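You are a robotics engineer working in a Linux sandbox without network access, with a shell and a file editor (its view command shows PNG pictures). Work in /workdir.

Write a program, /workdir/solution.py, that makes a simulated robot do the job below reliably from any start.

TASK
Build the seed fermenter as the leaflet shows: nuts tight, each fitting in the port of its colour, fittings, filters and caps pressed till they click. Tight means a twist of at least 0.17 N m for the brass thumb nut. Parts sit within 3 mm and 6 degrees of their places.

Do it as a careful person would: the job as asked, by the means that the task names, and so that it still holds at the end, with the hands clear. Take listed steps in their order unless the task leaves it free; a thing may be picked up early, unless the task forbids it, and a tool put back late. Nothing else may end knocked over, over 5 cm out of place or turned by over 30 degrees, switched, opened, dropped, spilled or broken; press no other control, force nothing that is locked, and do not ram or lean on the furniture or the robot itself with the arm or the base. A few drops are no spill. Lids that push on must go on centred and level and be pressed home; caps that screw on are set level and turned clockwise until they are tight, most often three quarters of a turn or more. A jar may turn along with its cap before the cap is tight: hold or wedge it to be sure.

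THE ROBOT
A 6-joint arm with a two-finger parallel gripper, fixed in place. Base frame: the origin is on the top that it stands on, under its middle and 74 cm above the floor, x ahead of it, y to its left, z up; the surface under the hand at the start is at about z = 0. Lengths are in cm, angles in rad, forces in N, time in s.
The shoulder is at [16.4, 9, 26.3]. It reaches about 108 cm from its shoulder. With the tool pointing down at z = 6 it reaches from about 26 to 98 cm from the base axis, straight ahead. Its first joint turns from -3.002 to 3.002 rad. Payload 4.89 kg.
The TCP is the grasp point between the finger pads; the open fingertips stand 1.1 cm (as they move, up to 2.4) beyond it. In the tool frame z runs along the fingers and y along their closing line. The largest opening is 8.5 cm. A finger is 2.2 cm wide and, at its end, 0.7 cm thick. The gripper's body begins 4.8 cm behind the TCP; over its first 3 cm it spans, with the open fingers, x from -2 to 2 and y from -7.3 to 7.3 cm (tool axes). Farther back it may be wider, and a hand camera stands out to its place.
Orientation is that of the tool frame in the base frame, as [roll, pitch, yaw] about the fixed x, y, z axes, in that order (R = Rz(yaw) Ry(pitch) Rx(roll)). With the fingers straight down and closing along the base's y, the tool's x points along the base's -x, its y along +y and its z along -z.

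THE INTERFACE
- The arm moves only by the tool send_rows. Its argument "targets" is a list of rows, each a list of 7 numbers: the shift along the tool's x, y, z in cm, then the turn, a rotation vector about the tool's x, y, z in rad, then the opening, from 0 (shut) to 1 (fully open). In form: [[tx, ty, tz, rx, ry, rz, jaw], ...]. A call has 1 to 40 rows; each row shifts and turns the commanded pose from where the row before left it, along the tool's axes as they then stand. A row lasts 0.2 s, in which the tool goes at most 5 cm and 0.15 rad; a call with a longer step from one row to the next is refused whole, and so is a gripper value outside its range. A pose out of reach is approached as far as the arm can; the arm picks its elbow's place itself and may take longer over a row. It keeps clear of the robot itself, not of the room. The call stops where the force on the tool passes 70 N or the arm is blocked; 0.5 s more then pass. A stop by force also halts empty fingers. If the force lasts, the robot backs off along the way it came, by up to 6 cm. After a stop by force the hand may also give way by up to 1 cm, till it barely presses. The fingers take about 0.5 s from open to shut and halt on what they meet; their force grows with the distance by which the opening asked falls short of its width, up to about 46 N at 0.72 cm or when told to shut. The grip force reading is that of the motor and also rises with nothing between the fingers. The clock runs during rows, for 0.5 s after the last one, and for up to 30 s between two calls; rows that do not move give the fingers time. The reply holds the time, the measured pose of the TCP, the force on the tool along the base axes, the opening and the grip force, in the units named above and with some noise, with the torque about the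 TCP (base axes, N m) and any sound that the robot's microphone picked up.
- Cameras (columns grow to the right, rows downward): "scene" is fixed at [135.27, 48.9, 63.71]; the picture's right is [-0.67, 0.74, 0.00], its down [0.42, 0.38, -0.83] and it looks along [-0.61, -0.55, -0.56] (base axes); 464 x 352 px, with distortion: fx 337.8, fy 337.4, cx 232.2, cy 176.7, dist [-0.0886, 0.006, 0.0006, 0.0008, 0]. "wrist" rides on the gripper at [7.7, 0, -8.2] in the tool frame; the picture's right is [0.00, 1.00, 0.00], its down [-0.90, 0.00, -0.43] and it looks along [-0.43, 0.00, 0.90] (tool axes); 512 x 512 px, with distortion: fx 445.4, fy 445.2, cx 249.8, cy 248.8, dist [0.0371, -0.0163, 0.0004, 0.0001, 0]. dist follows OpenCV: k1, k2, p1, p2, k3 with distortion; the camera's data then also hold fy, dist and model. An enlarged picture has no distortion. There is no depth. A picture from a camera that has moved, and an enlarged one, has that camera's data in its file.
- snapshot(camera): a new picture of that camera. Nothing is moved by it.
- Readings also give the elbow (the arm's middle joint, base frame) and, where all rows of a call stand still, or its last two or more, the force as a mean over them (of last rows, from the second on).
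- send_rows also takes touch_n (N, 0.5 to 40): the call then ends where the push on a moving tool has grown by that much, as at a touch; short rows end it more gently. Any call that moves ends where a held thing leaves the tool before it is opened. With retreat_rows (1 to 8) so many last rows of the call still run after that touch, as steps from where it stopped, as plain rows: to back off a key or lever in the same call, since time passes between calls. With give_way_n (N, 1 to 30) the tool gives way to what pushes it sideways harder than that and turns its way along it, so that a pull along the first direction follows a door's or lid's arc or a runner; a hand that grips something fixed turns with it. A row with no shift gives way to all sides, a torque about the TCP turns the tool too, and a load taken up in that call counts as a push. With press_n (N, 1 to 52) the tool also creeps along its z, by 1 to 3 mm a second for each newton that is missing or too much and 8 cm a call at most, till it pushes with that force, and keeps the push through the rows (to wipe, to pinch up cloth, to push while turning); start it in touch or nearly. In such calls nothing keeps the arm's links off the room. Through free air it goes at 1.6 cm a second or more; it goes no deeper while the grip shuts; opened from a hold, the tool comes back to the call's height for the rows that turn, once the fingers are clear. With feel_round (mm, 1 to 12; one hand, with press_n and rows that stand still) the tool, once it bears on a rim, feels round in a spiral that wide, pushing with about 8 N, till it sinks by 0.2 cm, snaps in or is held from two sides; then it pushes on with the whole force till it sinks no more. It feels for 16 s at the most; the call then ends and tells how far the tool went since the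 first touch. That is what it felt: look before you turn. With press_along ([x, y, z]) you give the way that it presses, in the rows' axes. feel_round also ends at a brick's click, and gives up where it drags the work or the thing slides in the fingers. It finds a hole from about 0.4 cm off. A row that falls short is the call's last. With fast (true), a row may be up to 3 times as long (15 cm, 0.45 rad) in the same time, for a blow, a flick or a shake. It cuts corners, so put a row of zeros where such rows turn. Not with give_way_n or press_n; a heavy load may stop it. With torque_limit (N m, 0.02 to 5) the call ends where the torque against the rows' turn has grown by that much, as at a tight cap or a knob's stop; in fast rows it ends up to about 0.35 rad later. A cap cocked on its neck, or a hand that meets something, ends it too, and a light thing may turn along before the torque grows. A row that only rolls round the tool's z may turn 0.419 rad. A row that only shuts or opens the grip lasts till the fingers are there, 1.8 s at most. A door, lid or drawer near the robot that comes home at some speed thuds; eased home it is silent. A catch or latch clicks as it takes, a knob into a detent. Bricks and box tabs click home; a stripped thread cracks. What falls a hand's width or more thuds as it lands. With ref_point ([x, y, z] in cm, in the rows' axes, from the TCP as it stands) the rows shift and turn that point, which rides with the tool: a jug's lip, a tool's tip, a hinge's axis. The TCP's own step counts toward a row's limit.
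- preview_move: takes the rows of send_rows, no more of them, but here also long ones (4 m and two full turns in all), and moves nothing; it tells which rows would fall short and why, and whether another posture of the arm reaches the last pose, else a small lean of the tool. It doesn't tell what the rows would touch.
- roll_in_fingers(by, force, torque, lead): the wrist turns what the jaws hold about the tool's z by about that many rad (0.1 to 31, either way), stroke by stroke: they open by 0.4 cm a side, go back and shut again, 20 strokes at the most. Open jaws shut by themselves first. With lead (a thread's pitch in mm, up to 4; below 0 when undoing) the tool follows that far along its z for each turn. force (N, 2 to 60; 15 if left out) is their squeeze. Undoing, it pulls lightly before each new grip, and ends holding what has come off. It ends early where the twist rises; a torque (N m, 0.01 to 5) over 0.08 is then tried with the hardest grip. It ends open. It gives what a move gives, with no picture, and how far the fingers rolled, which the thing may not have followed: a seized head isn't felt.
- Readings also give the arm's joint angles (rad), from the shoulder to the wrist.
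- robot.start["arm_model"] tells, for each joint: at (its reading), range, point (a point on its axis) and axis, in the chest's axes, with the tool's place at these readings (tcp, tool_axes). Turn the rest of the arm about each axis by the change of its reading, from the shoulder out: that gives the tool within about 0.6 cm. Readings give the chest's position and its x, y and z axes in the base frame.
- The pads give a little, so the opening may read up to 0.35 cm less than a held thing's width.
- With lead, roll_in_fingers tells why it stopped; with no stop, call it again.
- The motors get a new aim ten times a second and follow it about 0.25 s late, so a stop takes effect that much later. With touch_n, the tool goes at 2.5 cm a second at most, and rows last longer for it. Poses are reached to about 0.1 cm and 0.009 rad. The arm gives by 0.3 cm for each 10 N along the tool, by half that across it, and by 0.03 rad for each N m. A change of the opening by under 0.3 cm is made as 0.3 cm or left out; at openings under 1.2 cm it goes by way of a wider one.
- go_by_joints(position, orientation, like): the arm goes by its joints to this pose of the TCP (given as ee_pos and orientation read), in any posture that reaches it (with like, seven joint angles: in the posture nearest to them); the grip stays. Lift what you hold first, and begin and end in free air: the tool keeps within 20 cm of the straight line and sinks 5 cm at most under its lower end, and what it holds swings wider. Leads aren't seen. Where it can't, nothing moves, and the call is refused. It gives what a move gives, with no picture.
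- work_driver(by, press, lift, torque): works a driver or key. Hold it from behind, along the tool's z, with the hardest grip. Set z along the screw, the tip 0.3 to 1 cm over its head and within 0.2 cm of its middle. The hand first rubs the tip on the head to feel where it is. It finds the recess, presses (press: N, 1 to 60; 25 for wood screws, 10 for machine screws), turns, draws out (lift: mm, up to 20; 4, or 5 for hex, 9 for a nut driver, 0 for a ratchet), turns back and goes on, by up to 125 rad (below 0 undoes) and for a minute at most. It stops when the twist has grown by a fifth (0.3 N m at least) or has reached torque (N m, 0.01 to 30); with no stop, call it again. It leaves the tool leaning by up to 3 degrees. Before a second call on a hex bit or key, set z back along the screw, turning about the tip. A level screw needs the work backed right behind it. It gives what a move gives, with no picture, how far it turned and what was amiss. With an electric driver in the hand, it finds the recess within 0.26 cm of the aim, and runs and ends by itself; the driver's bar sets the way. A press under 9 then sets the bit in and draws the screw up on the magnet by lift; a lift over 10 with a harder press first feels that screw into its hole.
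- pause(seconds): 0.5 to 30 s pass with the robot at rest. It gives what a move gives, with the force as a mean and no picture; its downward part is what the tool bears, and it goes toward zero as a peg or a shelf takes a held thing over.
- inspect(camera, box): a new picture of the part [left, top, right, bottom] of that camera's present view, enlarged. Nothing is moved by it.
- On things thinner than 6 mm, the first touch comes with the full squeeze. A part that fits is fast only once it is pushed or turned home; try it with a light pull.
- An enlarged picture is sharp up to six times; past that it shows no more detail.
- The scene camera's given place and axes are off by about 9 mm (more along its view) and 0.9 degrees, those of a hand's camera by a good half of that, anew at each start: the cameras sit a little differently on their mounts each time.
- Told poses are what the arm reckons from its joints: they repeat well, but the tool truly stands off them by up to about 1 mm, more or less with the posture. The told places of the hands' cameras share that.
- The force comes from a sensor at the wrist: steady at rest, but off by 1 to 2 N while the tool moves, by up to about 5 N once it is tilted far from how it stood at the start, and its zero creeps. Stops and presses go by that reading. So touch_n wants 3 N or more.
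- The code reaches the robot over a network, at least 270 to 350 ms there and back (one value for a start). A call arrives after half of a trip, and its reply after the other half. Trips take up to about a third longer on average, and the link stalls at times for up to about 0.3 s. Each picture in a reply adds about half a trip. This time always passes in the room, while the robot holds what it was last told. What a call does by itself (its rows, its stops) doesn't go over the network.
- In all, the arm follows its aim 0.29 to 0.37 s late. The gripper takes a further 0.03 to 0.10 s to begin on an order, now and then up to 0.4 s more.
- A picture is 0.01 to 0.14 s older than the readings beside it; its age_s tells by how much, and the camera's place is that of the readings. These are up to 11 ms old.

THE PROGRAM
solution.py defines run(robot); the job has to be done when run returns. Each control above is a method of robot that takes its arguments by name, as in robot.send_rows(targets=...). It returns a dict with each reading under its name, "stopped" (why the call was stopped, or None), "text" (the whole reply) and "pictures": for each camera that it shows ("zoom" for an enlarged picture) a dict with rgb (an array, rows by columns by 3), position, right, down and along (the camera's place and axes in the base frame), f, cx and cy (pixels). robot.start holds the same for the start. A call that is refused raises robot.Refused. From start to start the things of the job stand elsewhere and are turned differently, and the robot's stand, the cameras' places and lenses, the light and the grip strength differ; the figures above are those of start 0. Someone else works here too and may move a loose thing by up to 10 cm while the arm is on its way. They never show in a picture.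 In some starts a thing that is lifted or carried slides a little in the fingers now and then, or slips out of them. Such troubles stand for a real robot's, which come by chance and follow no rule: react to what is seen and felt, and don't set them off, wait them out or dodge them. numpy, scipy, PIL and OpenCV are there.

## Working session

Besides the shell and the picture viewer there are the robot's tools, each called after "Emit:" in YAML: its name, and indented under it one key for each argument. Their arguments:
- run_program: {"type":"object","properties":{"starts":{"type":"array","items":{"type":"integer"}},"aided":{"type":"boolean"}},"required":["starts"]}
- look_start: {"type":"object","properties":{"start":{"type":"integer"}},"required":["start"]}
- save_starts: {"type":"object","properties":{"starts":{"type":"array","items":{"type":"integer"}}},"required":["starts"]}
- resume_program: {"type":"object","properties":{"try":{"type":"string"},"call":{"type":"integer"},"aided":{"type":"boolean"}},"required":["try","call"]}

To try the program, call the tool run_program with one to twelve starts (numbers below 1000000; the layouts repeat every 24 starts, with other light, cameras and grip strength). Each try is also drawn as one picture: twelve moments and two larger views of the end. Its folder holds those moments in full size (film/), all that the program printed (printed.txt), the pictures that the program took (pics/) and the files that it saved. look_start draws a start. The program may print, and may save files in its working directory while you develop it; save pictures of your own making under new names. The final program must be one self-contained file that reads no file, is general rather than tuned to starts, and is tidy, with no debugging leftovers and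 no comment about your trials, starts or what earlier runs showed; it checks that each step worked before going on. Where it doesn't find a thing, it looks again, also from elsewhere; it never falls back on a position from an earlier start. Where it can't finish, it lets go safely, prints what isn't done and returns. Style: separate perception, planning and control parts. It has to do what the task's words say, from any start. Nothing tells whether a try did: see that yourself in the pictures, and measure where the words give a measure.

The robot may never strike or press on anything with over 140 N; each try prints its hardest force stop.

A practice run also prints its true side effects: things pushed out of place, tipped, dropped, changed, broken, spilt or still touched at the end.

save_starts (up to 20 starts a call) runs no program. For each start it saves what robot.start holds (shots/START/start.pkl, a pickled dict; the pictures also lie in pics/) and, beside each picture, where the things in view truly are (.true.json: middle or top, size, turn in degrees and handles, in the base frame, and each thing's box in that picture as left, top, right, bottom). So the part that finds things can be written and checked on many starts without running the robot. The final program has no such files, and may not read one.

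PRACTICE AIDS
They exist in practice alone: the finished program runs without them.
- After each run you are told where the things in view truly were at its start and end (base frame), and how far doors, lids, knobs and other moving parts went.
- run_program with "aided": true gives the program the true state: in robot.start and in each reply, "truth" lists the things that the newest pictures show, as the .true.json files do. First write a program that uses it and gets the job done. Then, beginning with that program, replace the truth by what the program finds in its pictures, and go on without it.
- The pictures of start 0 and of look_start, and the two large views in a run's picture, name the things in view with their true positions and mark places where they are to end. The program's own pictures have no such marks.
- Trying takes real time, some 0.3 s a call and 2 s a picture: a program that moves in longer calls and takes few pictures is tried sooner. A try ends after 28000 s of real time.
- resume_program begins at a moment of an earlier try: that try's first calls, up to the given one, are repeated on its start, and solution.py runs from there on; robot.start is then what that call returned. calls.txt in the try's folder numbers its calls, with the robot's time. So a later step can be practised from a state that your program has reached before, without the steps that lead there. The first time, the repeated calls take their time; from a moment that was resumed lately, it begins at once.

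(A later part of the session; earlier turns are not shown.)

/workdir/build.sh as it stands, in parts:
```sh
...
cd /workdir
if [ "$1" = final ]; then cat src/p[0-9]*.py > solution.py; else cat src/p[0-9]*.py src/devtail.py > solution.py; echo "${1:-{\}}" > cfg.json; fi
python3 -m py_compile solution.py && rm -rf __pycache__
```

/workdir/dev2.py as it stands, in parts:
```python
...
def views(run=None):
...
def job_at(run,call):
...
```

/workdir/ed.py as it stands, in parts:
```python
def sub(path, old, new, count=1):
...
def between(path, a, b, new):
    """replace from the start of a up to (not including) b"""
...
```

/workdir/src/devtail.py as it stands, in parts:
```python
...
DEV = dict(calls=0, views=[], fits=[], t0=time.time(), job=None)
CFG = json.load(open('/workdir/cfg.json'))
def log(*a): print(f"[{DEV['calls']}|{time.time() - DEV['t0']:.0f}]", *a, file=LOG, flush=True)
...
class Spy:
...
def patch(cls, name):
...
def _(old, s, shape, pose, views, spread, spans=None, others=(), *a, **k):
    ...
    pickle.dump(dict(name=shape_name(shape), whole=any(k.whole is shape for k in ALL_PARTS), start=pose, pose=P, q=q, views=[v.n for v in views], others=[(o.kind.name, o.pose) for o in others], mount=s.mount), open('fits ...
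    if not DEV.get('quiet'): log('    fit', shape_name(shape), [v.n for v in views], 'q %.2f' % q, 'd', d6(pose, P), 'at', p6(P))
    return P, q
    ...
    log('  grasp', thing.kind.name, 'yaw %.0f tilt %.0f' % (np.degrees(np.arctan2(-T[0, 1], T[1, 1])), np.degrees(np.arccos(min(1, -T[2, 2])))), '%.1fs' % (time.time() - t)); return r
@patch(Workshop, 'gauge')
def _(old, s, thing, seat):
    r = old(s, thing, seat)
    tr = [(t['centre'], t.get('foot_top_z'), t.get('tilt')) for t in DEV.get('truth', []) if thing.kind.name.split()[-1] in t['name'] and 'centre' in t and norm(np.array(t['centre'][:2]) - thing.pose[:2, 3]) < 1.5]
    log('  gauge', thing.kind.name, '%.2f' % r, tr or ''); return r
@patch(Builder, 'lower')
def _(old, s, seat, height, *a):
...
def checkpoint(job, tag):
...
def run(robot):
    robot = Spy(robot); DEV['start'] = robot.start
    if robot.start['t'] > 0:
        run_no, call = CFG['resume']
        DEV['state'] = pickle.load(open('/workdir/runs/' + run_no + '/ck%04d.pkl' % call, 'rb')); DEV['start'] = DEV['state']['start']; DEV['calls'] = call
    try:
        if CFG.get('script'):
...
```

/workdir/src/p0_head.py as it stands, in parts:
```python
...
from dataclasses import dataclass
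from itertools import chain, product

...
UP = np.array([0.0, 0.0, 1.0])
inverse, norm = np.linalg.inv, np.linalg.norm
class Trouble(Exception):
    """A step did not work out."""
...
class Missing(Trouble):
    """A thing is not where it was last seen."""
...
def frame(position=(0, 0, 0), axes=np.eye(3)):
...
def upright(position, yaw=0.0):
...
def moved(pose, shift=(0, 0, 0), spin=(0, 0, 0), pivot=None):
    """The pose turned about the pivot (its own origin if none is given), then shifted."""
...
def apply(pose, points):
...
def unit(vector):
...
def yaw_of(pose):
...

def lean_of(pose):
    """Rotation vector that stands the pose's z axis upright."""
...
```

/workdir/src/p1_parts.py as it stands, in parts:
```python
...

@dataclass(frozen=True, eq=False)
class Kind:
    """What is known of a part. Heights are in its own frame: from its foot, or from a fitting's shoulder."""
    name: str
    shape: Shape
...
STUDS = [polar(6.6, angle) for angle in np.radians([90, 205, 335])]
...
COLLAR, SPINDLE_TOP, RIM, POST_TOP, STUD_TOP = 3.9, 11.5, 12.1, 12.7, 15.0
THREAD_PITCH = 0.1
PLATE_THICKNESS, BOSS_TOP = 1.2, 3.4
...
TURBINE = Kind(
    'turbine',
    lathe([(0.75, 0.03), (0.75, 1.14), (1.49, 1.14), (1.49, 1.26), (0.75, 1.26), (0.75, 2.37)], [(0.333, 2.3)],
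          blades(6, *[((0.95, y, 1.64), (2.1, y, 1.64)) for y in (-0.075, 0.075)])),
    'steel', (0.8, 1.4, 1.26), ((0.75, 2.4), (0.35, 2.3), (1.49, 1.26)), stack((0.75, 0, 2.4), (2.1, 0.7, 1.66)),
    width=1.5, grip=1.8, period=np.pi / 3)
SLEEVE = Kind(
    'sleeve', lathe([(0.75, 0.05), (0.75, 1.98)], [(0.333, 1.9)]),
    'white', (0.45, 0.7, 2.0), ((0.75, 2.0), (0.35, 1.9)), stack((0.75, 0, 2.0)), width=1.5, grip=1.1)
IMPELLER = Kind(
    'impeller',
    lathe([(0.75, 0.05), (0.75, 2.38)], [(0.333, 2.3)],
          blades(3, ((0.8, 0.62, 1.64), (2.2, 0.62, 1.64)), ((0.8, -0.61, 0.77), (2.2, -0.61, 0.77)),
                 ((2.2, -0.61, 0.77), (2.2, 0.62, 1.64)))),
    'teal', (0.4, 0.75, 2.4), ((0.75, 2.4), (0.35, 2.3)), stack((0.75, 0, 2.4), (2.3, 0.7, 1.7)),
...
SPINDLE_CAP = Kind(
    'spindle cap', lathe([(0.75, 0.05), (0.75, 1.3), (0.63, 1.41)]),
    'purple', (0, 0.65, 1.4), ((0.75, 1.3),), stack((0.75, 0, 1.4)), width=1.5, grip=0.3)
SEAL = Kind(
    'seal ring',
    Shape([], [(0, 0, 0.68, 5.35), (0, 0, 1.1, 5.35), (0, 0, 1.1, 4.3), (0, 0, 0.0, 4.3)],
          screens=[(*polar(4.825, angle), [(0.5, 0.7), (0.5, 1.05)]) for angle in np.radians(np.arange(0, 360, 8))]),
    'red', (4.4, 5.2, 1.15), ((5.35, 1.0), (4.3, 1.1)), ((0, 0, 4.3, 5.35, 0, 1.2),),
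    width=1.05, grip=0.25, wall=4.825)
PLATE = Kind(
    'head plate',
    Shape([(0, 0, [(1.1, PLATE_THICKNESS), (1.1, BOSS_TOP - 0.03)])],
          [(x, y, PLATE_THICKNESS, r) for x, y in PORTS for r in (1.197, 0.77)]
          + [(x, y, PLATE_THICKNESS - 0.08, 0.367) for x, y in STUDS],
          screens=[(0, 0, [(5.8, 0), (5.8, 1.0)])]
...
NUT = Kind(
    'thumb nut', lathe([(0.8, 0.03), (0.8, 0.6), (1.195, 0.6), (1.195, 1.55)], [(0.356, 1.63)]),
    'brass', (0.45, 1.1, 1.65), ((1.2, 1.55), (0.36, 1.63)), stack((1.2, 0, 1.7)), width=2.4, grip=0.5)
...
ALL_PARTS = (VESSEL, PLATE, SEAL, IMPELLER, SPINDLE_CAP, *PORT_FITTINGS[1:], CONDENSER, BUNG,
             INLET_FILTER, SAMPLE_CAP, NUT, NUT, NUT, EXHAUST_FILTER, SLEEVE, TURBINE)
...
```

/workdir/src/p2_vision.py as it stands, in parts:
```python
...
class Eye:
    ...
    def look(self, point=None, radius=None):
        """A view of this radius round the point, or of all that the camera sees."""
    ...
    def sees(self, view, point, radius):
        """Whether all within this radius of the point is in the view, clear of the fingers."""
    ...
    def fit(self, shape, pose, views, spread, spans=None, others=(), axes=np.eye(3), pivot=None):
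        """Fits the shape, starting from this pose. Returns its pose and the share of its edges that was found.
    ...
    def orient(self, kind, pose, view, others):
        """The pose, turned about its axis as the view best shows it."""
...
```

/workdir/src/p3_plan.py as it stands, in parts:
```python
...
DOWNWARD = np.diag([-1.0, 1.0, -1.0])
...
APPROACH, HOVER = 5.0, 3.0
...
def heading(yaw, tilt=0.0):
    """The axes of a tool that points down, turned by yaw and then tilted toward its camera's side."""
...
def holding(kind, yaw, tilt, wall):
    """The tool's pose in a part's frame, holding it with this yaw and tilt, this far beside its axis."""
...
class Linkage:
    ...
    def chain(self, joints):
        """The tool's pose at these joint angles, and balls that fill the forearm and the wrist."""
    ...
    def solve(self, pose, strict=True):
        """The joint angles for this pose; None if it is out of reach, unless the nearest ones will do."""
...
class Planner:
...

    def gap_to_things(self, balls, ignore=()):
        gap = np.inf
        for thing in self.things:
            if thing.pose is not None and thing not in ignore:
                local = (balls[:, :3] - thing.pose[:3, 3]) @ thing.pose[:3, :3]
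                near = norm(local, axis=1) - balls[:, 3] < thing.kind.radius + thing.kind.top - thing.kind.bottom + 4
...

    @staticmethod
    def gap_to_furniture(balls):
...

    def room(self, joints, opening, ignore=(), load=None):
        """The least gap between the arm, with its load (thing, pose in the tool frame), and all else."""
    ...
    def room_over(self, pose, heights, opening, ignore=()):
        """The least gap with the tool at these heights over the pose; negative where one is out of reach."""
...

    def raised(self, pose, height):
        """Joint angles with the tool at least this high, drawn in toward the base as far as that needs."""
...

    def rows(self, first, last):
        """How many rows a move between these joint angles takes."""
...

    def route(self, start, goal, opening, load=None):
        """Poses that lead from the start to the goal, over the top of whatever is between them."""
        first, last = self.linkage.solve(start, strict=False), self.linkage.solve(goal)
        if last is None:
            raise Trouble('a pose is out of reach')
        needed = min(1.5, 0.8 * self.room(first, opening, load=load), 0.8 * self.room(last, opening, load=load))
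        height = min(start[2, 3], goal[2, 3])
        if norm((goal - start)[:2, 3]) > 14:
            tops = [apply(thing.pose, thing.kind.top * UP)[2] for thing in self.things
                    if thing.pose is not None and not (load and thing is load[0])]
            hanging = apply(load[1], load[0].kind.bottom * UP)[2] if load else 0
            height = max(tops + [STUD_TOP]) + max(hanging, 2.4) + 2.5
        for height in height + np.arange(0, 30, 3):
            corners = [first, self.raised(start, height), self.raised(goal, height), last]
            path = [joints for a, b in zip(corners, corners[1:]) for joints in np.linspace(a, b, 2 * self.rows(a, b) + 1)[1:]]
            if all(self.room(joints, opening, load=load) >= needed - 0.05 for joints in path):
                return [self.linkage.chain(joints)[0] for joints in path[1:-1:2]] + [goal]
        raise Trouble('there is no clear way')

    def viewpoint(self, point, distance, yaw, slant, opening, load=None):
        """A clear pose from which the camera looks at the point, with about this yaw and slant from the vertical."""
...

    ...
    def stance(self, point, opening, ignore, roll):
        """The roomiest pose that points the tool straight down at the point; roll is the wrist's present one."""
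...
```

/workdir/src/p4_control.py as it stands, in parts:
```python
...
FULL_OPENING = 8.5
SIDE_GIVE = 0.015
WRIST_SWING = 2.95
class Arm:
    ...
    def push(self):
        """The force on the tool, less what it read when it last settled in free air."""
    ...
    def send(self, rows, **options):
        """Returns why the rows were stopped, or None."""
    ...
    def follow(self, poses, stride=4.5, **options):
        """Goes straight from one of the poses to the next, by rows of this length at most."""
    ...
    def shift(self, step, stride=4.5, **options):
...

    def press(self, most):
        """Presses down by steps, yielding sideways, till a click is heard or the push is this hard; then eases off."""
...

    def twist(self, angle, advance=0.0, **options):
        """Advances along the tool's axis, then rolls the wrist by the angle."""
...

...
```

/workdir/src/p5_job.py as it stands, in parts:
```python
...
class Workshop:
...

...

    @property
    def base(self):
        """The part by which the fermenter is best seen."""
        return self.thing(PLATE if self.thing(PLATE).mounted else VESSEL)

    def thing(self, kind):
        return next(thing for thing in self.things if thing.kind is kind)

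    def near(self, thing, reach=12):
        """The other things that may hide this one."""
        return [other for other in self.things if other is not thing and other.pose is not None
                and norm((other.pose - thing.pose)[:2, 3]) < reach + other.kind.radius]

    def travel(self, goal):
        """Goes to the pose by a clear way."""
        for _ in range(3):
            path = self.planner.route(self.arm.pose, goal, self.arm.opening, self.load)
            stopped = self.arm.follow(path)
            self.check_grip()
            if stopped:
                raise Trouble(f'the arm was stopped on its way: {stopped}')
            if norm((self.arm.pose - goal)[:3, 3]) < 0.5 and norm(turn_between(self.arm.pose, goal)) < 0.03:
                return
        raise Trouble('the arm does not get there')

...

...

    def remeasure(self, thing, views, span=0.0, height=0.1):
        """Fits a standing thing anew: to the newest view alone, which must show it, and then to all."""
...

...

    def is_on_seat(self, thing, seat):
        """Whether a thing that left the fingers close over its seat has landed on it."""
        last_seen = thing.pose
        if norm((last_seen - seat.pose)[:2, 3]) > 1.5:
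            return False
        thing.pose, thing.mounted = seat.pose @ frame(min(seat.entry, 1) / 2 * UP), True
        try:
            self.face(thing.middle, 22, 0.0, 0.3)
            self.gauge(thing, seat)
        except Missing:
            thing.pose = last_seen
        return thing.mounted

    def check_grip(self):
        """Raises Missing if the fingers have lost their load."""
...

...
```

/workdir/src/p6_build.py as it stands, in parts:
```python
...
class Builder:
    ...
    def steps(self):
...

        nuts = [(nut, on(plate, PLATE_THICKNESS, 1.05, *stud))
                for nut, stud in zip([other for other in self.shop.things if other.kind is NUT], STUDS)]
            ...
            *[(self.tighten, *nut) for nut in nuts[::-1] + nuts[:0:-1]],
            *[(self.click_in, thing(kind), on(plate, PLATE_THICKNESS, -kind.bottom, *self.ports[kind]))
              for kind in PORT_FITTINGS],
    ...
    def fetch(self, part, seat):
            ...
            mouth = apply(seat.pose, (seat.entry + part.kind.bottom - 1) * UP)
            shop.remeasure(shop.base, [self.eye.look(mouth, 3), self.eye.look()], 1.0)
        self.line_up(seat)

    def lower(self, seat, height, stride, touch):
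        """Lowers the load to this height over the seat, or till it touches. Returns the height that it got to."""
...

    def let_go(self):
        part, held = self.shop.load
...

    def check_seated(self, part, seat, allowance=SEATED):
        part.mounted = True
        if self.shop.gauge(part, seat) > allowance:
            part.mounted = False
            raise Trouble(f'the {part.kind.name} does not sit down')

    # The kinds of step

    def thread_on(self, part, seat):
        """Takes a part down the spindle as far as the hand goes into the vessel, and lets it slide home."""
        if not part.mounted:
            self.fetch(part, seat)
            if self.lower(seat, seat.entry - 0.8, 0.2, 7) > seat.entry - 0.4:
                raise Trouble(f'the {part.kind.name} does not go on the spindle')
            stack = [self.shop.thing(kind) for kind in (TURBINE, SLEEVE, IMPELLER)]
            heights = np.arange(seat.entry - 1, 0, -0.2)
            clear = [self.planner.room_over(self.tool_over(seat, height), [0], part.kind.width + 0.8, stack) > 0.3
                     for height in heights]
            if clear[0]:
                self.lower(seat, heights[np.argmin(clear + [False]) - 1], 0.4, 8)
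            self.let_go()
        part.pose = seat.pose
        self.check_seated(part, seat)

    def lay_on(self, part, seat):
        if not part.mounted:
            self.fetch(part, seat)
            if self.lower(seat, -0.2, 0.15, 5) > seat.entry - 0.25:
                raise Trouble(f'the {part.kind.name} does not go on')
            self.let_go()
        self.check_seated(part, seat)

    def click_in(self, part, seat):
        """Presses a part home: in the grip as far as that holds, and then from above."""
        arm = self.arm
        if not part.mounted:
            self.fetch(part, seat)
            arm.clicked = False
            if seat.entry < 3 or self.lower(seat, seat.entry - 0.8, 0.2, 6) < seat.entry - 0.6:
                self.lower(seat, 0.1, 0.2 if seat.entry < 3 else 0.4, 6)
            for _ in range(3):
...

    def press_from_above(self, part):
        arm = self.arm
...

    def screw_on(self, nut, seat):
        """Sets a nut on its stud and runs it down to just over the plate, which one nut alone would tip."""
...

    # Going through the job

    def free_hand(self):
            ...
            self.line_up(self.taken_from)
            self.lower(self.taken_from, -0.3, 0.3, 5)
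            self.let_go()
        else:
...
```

```bash
cd /workdir && python3 - <<'E'
from ed import *
# ---- planner
between('p3_plan.py','    def route(','    def viewpoint(','''    def route(self, start, goal, opening, load=None):
        """Poses that lead from the start to the goal, over the top of whatever is between them."""
        first, last = self.linkage.solve(start, strict=False), self.linkage.solve(goal)
        if last is None:
            raise Trouble('a pose is out of reach')
        at_ends = min(self.room(first, opening, load=load), self.room(last, opening, load=load))
        lowest = min(start[2, 3], goal[2, 3])
        if norm((goal - start)[:2, 3]) > 14:
            tops = [thing.highest for thing in self.things if thing.pose is not None and not (load and thing is load[0])]
            hanging = apply(load[1], load[0].kind.bottom * UP)[2] if load else 0
            lowest = max(tops + [STUD_TOP]) + max(hanging, 2.4) + 2.5
        for wanted, height in product((1.5, 0.6, 0.1), lowest + np.arange(0, 24, 3)):
            corners = [first, *self.rise(start, height), *self.rise(goal, height)[::-1], last]
            path = [joints for a, b in zip(corners, corners[1:]) for joints in np.linspace(a, b, 2 * self.rows(a, b) + 1)[1:]]
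            if all(self.room(joints, opening, load=load) >= min(wanted, at_ends - 0.15) for joints in path):
                return [self.linkage.chain(joints)[0] for joints in path[1:-1:2]] + [goal]
        raise Trouble('there is no clear way')

''')
between('p3_plan.py','    def raised(','    def rows(','''    def rise(self, pose, height):
        """Joint angles on the way straight up to this height, with the tool drawn in toward the base if need be."""
        inward = unit((self.linkage.base - pose[:3, 3]) * [1, 1, 0])
        own, way = self.linkage.solve(pose, strict=False), []
        climb = max(height - pose[2, 3], 0)
        for up in np.linspace(0, climb, int(np.ceil(climb / 4)) + 1)[1:]:
            for drawn in np.arange(0, 20, 1.0):
                joints = self.linkage.solve(moved(pose, up * UP + drawn * inward), strict=False)
                if joints[2] >= min(self.linkage.limits[2, 0], own[2]):
                    break
            way.append(np.r_[joints[:5], own[5]])
        return way

''')
between('p3_plan.py','    def gap_to_things(','    @staticmethod','''    def gap_to_things(self, balls, ignore=()):
        return min((thing.gaps(balls).min() for thing in self.things if thing.pose is not None and thing not in ignore),
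                   default=np.inf)

''')
sub('p1_parts.py','''

@dataclass
class Seat''','''
    @property
    def highest(self):
        return max(apply(self.pose, [(0, 0, self.kind.bottom), (0, 0, self.kind.top)])[:, 2])

    def gaps(self, balls):
        """The gap between the thing and each of these balls (x, y, z, radius); for far ones, a lower bound."""
        kind = self.kind
        local = (balls[:, :3] - self.pose[:3, 3]) @ self.pose[:3, :3]
        gaps = norm(local, axis=1) - np.hypot(kind.radius, max(kind.top, -kind.bottom))
        near = gaps - balls[:, 3] < 4
        if near.any():
            x, y, inner, outer, bottom, top = np.array(kind.bulk).T[:, :, None]
            px, py, pz = local[near].T
            far = np.hypot(px - x, py - y)
            across, along = np.maximum(inner - far, far - outer), np.maximum(bottom - pz, pz - top)
            gaps[near] = (np.hypot(np.maximum(across, 0), np.maximum(along, 0))
                          + np.minimum(np.maximum(across, along), 0)).min(0)
        return gaps - balls[:, 3]


@dataclass
class Seat''')
for n in ('bottom','top','radius'):
    sub('p1_parts.py','    @property\n    def %s(self):\n        return m'%n,'    @cached_property\n    def %s(self):\n        return m'%n)
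sub('p0_head.py','from itertools','from functools import cached_property\nfrom itertools')
sub('p0_head.py','''def lean_of(''','''def levelled(pose):
    """Only the pose's place and turn on the bench."""
    return upright(pose[:3, 3] * (1, 1, 0), yaw_of(pose))


def lean_of(''')
# ---- control
between('p4_control.py','    def press(','    def twist(','''    def press(self, most, depth=np.inf):
        """Presses down by steps, yielding sideways, till it clicks, is this deep or pushes this hard; then eases off."""
        start, sent = self.pose, np.zeros(3)
        for _ in range(int(most / 4) + 2):
            if self.clicked or self.push[2] > most or (start - self.pose)[2, 3] > depth:
                break
            step = SIDE_GIVE * self.push * (1, 1, 0) - 0.25 * UP
            if self.shift(step):
                return
            sent += step
        if self.push[2] > 3:
            self.shift(0.85 * ((self.pose - start)[:3, 3] - sent))

''')
# ---- workshop
between('p5_job.py','    def remeasure(','    def is_on_seat(','''    def remeasure(self, thing, views, span=0.0, height=0.1, lean=0.0):
        """Fits a thing anew: to the newest view alone, which must show it, and then to all."""
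        kind, others = thing.kind, self.near(thing)
        spread = (2, 2, height, lean, lean, 0.2 * bool(kind.period))
        pose, quality = self.eye.fit(kind.shape, thing.pose, views[-1:], spread,
                                     (span, span, 0, 0, 0, 0.1) if span else None, others)
        if quality < GOOD_FIT:
            raise Missing(thing)
        if len(views) > 1:
            pose, _ = self.eye.fit(kind.shape, pose, views, spread, None, others)
        change = levelled(pose) @ inverse(levelled(thing.pose))
        for other in self.things:
            if thing.mounted and other.mounted:
                other.pose = change @ other.pose
        thing.pose = pose

    def gauge(self, thing, seat, view):
        """The pose on its seat, at any height, that best fits the part; None if the view does not show it there."""
        kind, others = thing.kind, self.near(thing)
        play = 0.03 + 0.01 * kind.radius ** 2
        spread = (play, play, 0.5, 0.02, 0.02, 0.2 * bool(kind.period))
        start = self.eye.orient(kind, seat.pose, view, others) if 0 < kind.period < 6 else seat.pose
        fits = [self.eye.fit(kind.shape, start @ frame(height * UP), [view], spread, (0, 0, 0.15, 0, 0, 0.05), others)
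                for height in np.arange(0, min(seat.entry, 1.3), 0.25)]
        fits = [(pose, quality) for pose, quality in fits if seat.height(pose) > -0.2 and quality > GOOD_FIT]
        return max(fits, key=lambda fit: fit[1])[0] if fits else None

    def sits_down(self, thing, seat, allowance):
        """Whether a part that was put on its seat stands within the allowance of it; looks from other sides if in doubt."""
        found = None
        for yaw in (None, 0.0, 2.1, -2.1):
            thing.pose = seat.pose @ frame(min(allowance, 0.6) * UP)
            if yaw is not None:
                self.face(thing.middle, 22, yaw, 0.45)
            pose = self.gauge(thing, seat, self.look_at(thing, 1.0))
            if pose is not None:
                found = thing.pose = pose
                if seat.height(pose) + thing.kind.radius * norm(lean_of(pose)) < allowance:
                    return True
        if found is None:
            raise Missing(thing)
        thing.pose = found
        return False

''')
between('p5_job.py','    def is_on_seat(','    def check_grip(','''    def is_on_seat(self, thing, seat):
        """Whether a thing that left the fingers close over its seat has landed on it."""
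        last_seen = thing.pose
        if norm((last_seen - seat.pose)[:2, 3]) > 1.5:
            return False
        try:
            thing.mounted = self.sits_down(thing, seat, max(min(seat.entry, 1.5) - 0.2, 0.3))
        except Missing:
            thing.pose = last_seen
        return thing.mounted

''')
# ---- builder
between('p6_build.py','        nuts = [(nut','            *[(self.click_in, thing(kind), on(plate, PLATE_THICKNESS, -kind','''        nuts = [(nut, on(vessel, NUT_SEAT, STUD_TOP - NUT_SEAT, *stud))
                for nut, stud in zip([other for other in self.shop.things if other.kind is NUT], STUDS)]
        return [
            *[(self.thread_on, thing(kind), on(vessel, COLLAR + height, SPINDLE_TOP - COLLAR - height))
              for kind, height in ((TURBINE, 0), (SLEEVE, 2.4), (IMPELLER, 4.4))],
            (self.click_in, thing(SPINDLE_CAP), on(vessel, COLLAR + 6.8, 0.8)),
            (self.lay_on, thing(SEAL), on(vessel, RIM - 0.6, 0.6)),
            (self.lay_on, plate, on(vessel, POST_TOP, STUD_TOP - POST_TOP)),
            *[(self.set_nut, *nut) for nut in nuts],
            *[(self.run_down, *nut) for nut in nuts],
            *[(self.tighten, *nut) for nut in nuts[::-1] + nuts[:0:-1]],
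''')
sub('p1_parts.py','THREAD_PITCH = 0.1','NUT_SEAT, THREAD_PITCH = 14.0, 0.1')
between('p6_build.py','    def lower(','    def let_go(','''    def lower(self, seat, height, touch=6):
        """Lowers the load to this height over the seat, or till it touches. Returns the height that it got to."""
        now = self.load_height(seat)
        is_over = now > seat.entry + 0.3
        goal = self.tool_over(seat, height) if is_over else moved(self.arm.pose, (height - now) * seat.pose[:3, 2])
        self.arm.follow([goal], 0.2 if now - height < 3.2 else 0.4, touch_n=touch)
        return self.load_height(seat)

    def insert(self, seat, height):
        """Lowers the load to this height over the seat. Where it catches, the hand yields, and then feels for the hole."""
        arm, caught_at = self.arm, np.inf
        arm.clicked = False
        for _ in range(5):
            now = self.load_height(seat)
            if now > height + 0.2 and not arm.clicked:
                now = self.lower(seat, height)
            if now < height + 0.2 or arm.clicked:
                return
            if now < caught_at - 0.3:
                arm.press(12, min(now - height - 0.15, 0.3))
            else:
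                arm.feel_in()
            caught_at = now
        arm.shift((seat.entry + 1 - self.load_height(seat)) * UP, 1.0)
        raise Trouble(f'the {self.shop.load[0].kind.name} does not go into its place')

''')
between('p6_build.py','    def check_seated(','    def press_from_above(','''    def check_seated(self, part, seat, allowance=SEATED):
        part.mounted = False
        part.mounted = self.shop.sits_down(part, seat, allowance)
        if not part.mounted:
            raise Trouble(f'the {part.kind.name} does not sit down')

    # The kinds of step

    def thread_on(self, part, seat):
        """Takes a part down the spindle as far as the hand goes into the vessel, and lets it slide home."""
        if not part.mounted:
            self.fetch(part, seat)
            self.insert(seat, seat.entry - 0.8)
            stack = [self.shop.thing(kind) for kind in (TURBINE, SLEEVE, IMPELLER)]
            heights = np.arange(self.load_height(seat) - 0.2, 0, -0.2)
            clear = [self.planner.room_over(self.tool_over(seat, height), [0], part.kind.width + 0.8, stack) > 0.3
                     for height in heights] + [False]
            if clear[0]:
                self.lower(seat, heights[np.argmin(clear) - 1], 8)
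            self.let_go()
        self.check_seated(part, seat)

    def lay_on(self, part, seat):
        if not part.mounted:
            self.fetch(part, seat)
            if seat.entry > 1:
                self.insert(seat, seat.entry - 0.8)
            self.lower(seat, -0.2, 5)
            self.let_go()
        self.check_seated(part, seat)

    def click_in(self, part, seat):
        """Presses a part home: in the grip as far as that holds, and then from above."""
        arm = self.arm
        if not part.mounted:
            self.fetch(part, seat)
            if seat.entry > 3:
                self.insert(seat, seat.entry - 0.8)
            self.insert(seat, 0.25)
            arm.press(26)
            self.let_go()
            self.check_seated(part, seat, SEATED if arm.clicked else 2 * SEATED)
        if not arm.clicked:
            self.press_from_above(part)
            self.check_seated(part, seat)
        if not arm.clicked:
            raise Trouble(f'the {part.kind.name} does not click')

''')
between('p6_build.py','    def screw_on(','    # Going through the job','''    def set_nut(self, nut, seat):
        if not nut.mounted:
            self.fetch(nut, seat)
            self.insert(seat, 0.55)
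            self.let_go()
        self.check_seated(nut, seat, 0.8)

    def spin(self, nut, seat, strokes):
        """Turns the nut by so many long strokes with a light grip, or till it resists."""
        arm, shop = self.arm, self.shop
        if not nut.mounted:
            self.set_nut(nut, seat)
        arm.grip(NUT.width + 0.9)
        shop.travel(self.planner.stance(nut.middle + APPROACH * UP, arm.opening, [nut], -WRIST_SWING))
        shop.remeasure(shop.base, [self.eye.look()], 0.5, 0.1, 0.02)
        arm.twist(-WRIST_SWING - arm.roll)
        place = apply(seat.pose, seat.height(nut.pose) * UP + holding(NUT, 0, 0, 0)[:3, 3])
        pose = frame(place, heading(yaw_of(arm.pose @ frame(axes=DOWNWARD))))
        arm.settle(moved(pose, 1.6 * UP))
        if arm.follow([pose], 0.4, touch_n=6):
            raise Trouble('the fingers do not get round a nut')
        for _ in range(strokes):
            arm.grip(NUT.width - 0.2)
            resisted = arm.twist(2 * WRIST_SWING, THREAD_PITCH, torque_limit=0.08)
            arm.grip(NUT.width + 0.9)
            if resisted:
                return
            arm.twist(-WRIST_SWING - arm.roll)

    def run_down(self, nut, seat):
        """Brings a nut down to just over the plate, which one nut alone would tip."""
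        self.spin(nut, seat, round((seat.height(nut.pose) - 0.12) / THREAD_PITCH))
        self.arm.shift(APPROACH * UP)
        self.check_seated(nut, seat, 0.8)

    def tighten(self, nut, seat):
        self.spin(nut, seat, 6)
        is_tight = self.arm.tighten(NUT_TORQUE)
        self.arm.shift(APPROACH * UP)
        self.check_seated(nut, seat, 0.8)
        if not is_tight or seat.height(nut.pose) > SEATED:
            raise Trouble('a nut does not get tight')

''')
sub('p6_build.py','''            self.lower(self.taken_from, -0.3, 0.3, 5)
''','''            if self.taken_from.entry:
                self.insert(self.taken_from, 0.3)
            self.lower(self.taken_from, -0.3, 5)
''')
sub('p6_build.py','''            shop.remeasure(shop.base, [self.eye.look(mouth, 3), self.eye.look()], 1.0)
''','''            is_bare = not any(thing.mounted and thing.kind.rest for thing in shop.things)
            lean = 0.02 * (shop.base.kind is PLATE and is_bare)
            shop.remeasure(shop.base, [self.eye.look(mouth, 3), self.eye.look()], 1.0, 0.1, lean)
''')
# ---- dev tail
between('devtail.py',"@patch(Workshop, 'gauge')","@patch(Builder, 'lower')",'''@patch(Workshop, 'gauge')
def _(old, s, thing, seat, view):
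    DEV['quiet'] = True; DEV['qs'] = []; r = old(s, thing, seat, view); DEV['quiet'] = False
    tr = [(t['centre'], t.get('foot_top_z'), t.get('tilt')) for t in DEV.get('truth', []) if thing.kind.name.split()[-1] in t['name'] and 'centre' in t and norm(np.array(t['centre'][:2]) - thing.pose[:2, 3]) < 1.5]
    log('  gauge', thing.kind.name, 'None' if r is None else '%.2f lean %.1f' % (seat.height(r), np.degrees(norm(lean_of(r)))), 'q', np.array(DEV['qs']).round(2), tr or ''); return r
''')
sub('devtail.py',"    if not DEV.get('quiet'): log('    fit'","    DEV.setdefault('qs', []).append(q)\n    if not DEV.get('quiet'): log('    fit'")
sub('devtail.py',"    robot = Spy(robot); DEV['start'] = robot.start\n","""    robot = Spy(robot); DEV['start'] = robot.start
    for f in glob.glob('/workdir/shots/*/start.pkl'):
        n = f.split('/')[-2]
        if n in CFG and np.allclose(pickle.load(open(f, 'rb'))['pictures']['scene']['position'], robot.start['pictures']['scene']['position']): CFG.update(CFG[n])
""")
E
cat > x2.py <<'E'
# drop parts all over the bench, then take pictures of them
shop, arm, eye, P = job.shop, job.arm, job.eye, job.planner
rng = np.random.default_rng(CFG.get('seed', 0))
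job.prepare()
steps = job.steps()
spots = [(44, 10), (52, 4), (60, 12), (42, 0), (57, -3), (85, 10), (72, 13), (50, 13), (35, 6), (88, 0), (62, 3), (80, 12)]
for name, spot in zip(CFG['drop'], spots):
    part = shop.thing(next(k for k in ALL_PARTS if k.name == name))
    seat = next(s for _, p, s in steps if p is part)
    try:
        job.pick(part, job.choose_grasp(part, seat))
        for _ in range(30):
            goal = frame((*spot, rng.uniform(18, 24) - min(part.kind.bottom, 0) / 2), heading(rng.uniform(-3, 3), rng.uniform(0, 0.6)))
            if P.room_over(goal, [0], 3, [part]) > 3: break
        shop.travel(goal)
        shop.load = None; arm.jaw = 0.7
        arm.send([(rng.uniform(-1, 1), rng.uniform(-1, 1), 0, 0, 0, 0)] * 4)
        log('DROPPED', name, spot)
        part.pose = upright((*spot, 0))
    except Trouble as t: log('drop failed', name, t); shop.load = None
arm.grip(FULL_OPENING)
shop.travel(moved(job.rest_pose, 5 * UP))
DEV['step'] = 0; checkpoint(job, 'dropped')
seen = {}
for (x, y), yaw, slant in STATIONS[:3] + STATIONS[4:6]:
    shop.face(np.array([x, y, 0.0]), 46, yaw, slant)
    v = eye.look(); truth = [t for t in DEV['truth'] if 'centre' in t and any(n in t['name'] or n.split()[0] in t['name'].split() and n.split()[-1] in t['name'] for n in CFG['drop'])]
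    pickle.dump(('station', v.n, DEV['truth']), open('drops.pkl', 'ab'))
    for t in truth:
        c = np.array(t['centre'])
        if eye.sees(v, c, 1):
            z = eye.look(c + rng.normal(0, 0.2, 3), max(t['size']) * 0.6 + 1.5); seen[t['name'], round(c[0]), round(c[1])] = t
            pickle.dump(('zoom', z.n, t), open('drops.pkl', 'ab'))
for t in seen.values():
    log('LIES', t['name'], t['centre'], t['tilt'])
    for yaw in (0.3, -1.6):
        shop.face(np.array(t['centre']), 26, yaw, 0.45)
        z = eye.look(np.array(t['centre']), max(t['size']) * 0.6 + 1.2); pickle.dump(('near', z.n, t), open('drops.pkl', 'ab'))
E
./build.sh '{"0":{"script":"x2.py","seed":0,"drop":["spindle cap","sleeve","thumb nut","inlet filter","blanking bung","turbine","impeller","sample cap","temperature sensor","exhaust filter"]},"1":{"script":"x2.py","seed":1,"drop":["acidity probe","sample cap","exhaust filter","condenser","thumb nut","air sparger","spindle cap","inlet filter","sleeve","impeller","turbine"]}}' && python3 - <<'E'
import os; os.chdir('/workdir')
from dev2 import *
j=job_at((23,5),178); sh=j.shop; P=j.planner
st=j.steps(); _,part,seat=st[6]
g=j.choose_grasp(part,seat)
load=(part,inverse(g)); sh.load=load
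start=moved(part.pose@g,2.5*UP); goal=j.tool_over(seat,seat.entry+HOVER)
t=time.time(); print(np.array([p[:3,3] for p in P.route(start,goal,2.3,load)]).round(1).tolist(), time.time()-t)
E
```

```text
[[63.4, 7.0, 8.7], [63.4, 7.0, 11.9], [63.4, 7.0, 15.2], [63.4, 7.0, 18.4], [63.4, 7.0, 21.7], [65.1, 3.5, 21.7], [66.5, -0.1, 21.7], [67.6, -3.8, 21.7], [68.6, -7.7, 21.7], [69.2, -11.7, 21.7], [69.2, -11.7, 20.9]] 0.030110836029052734
```

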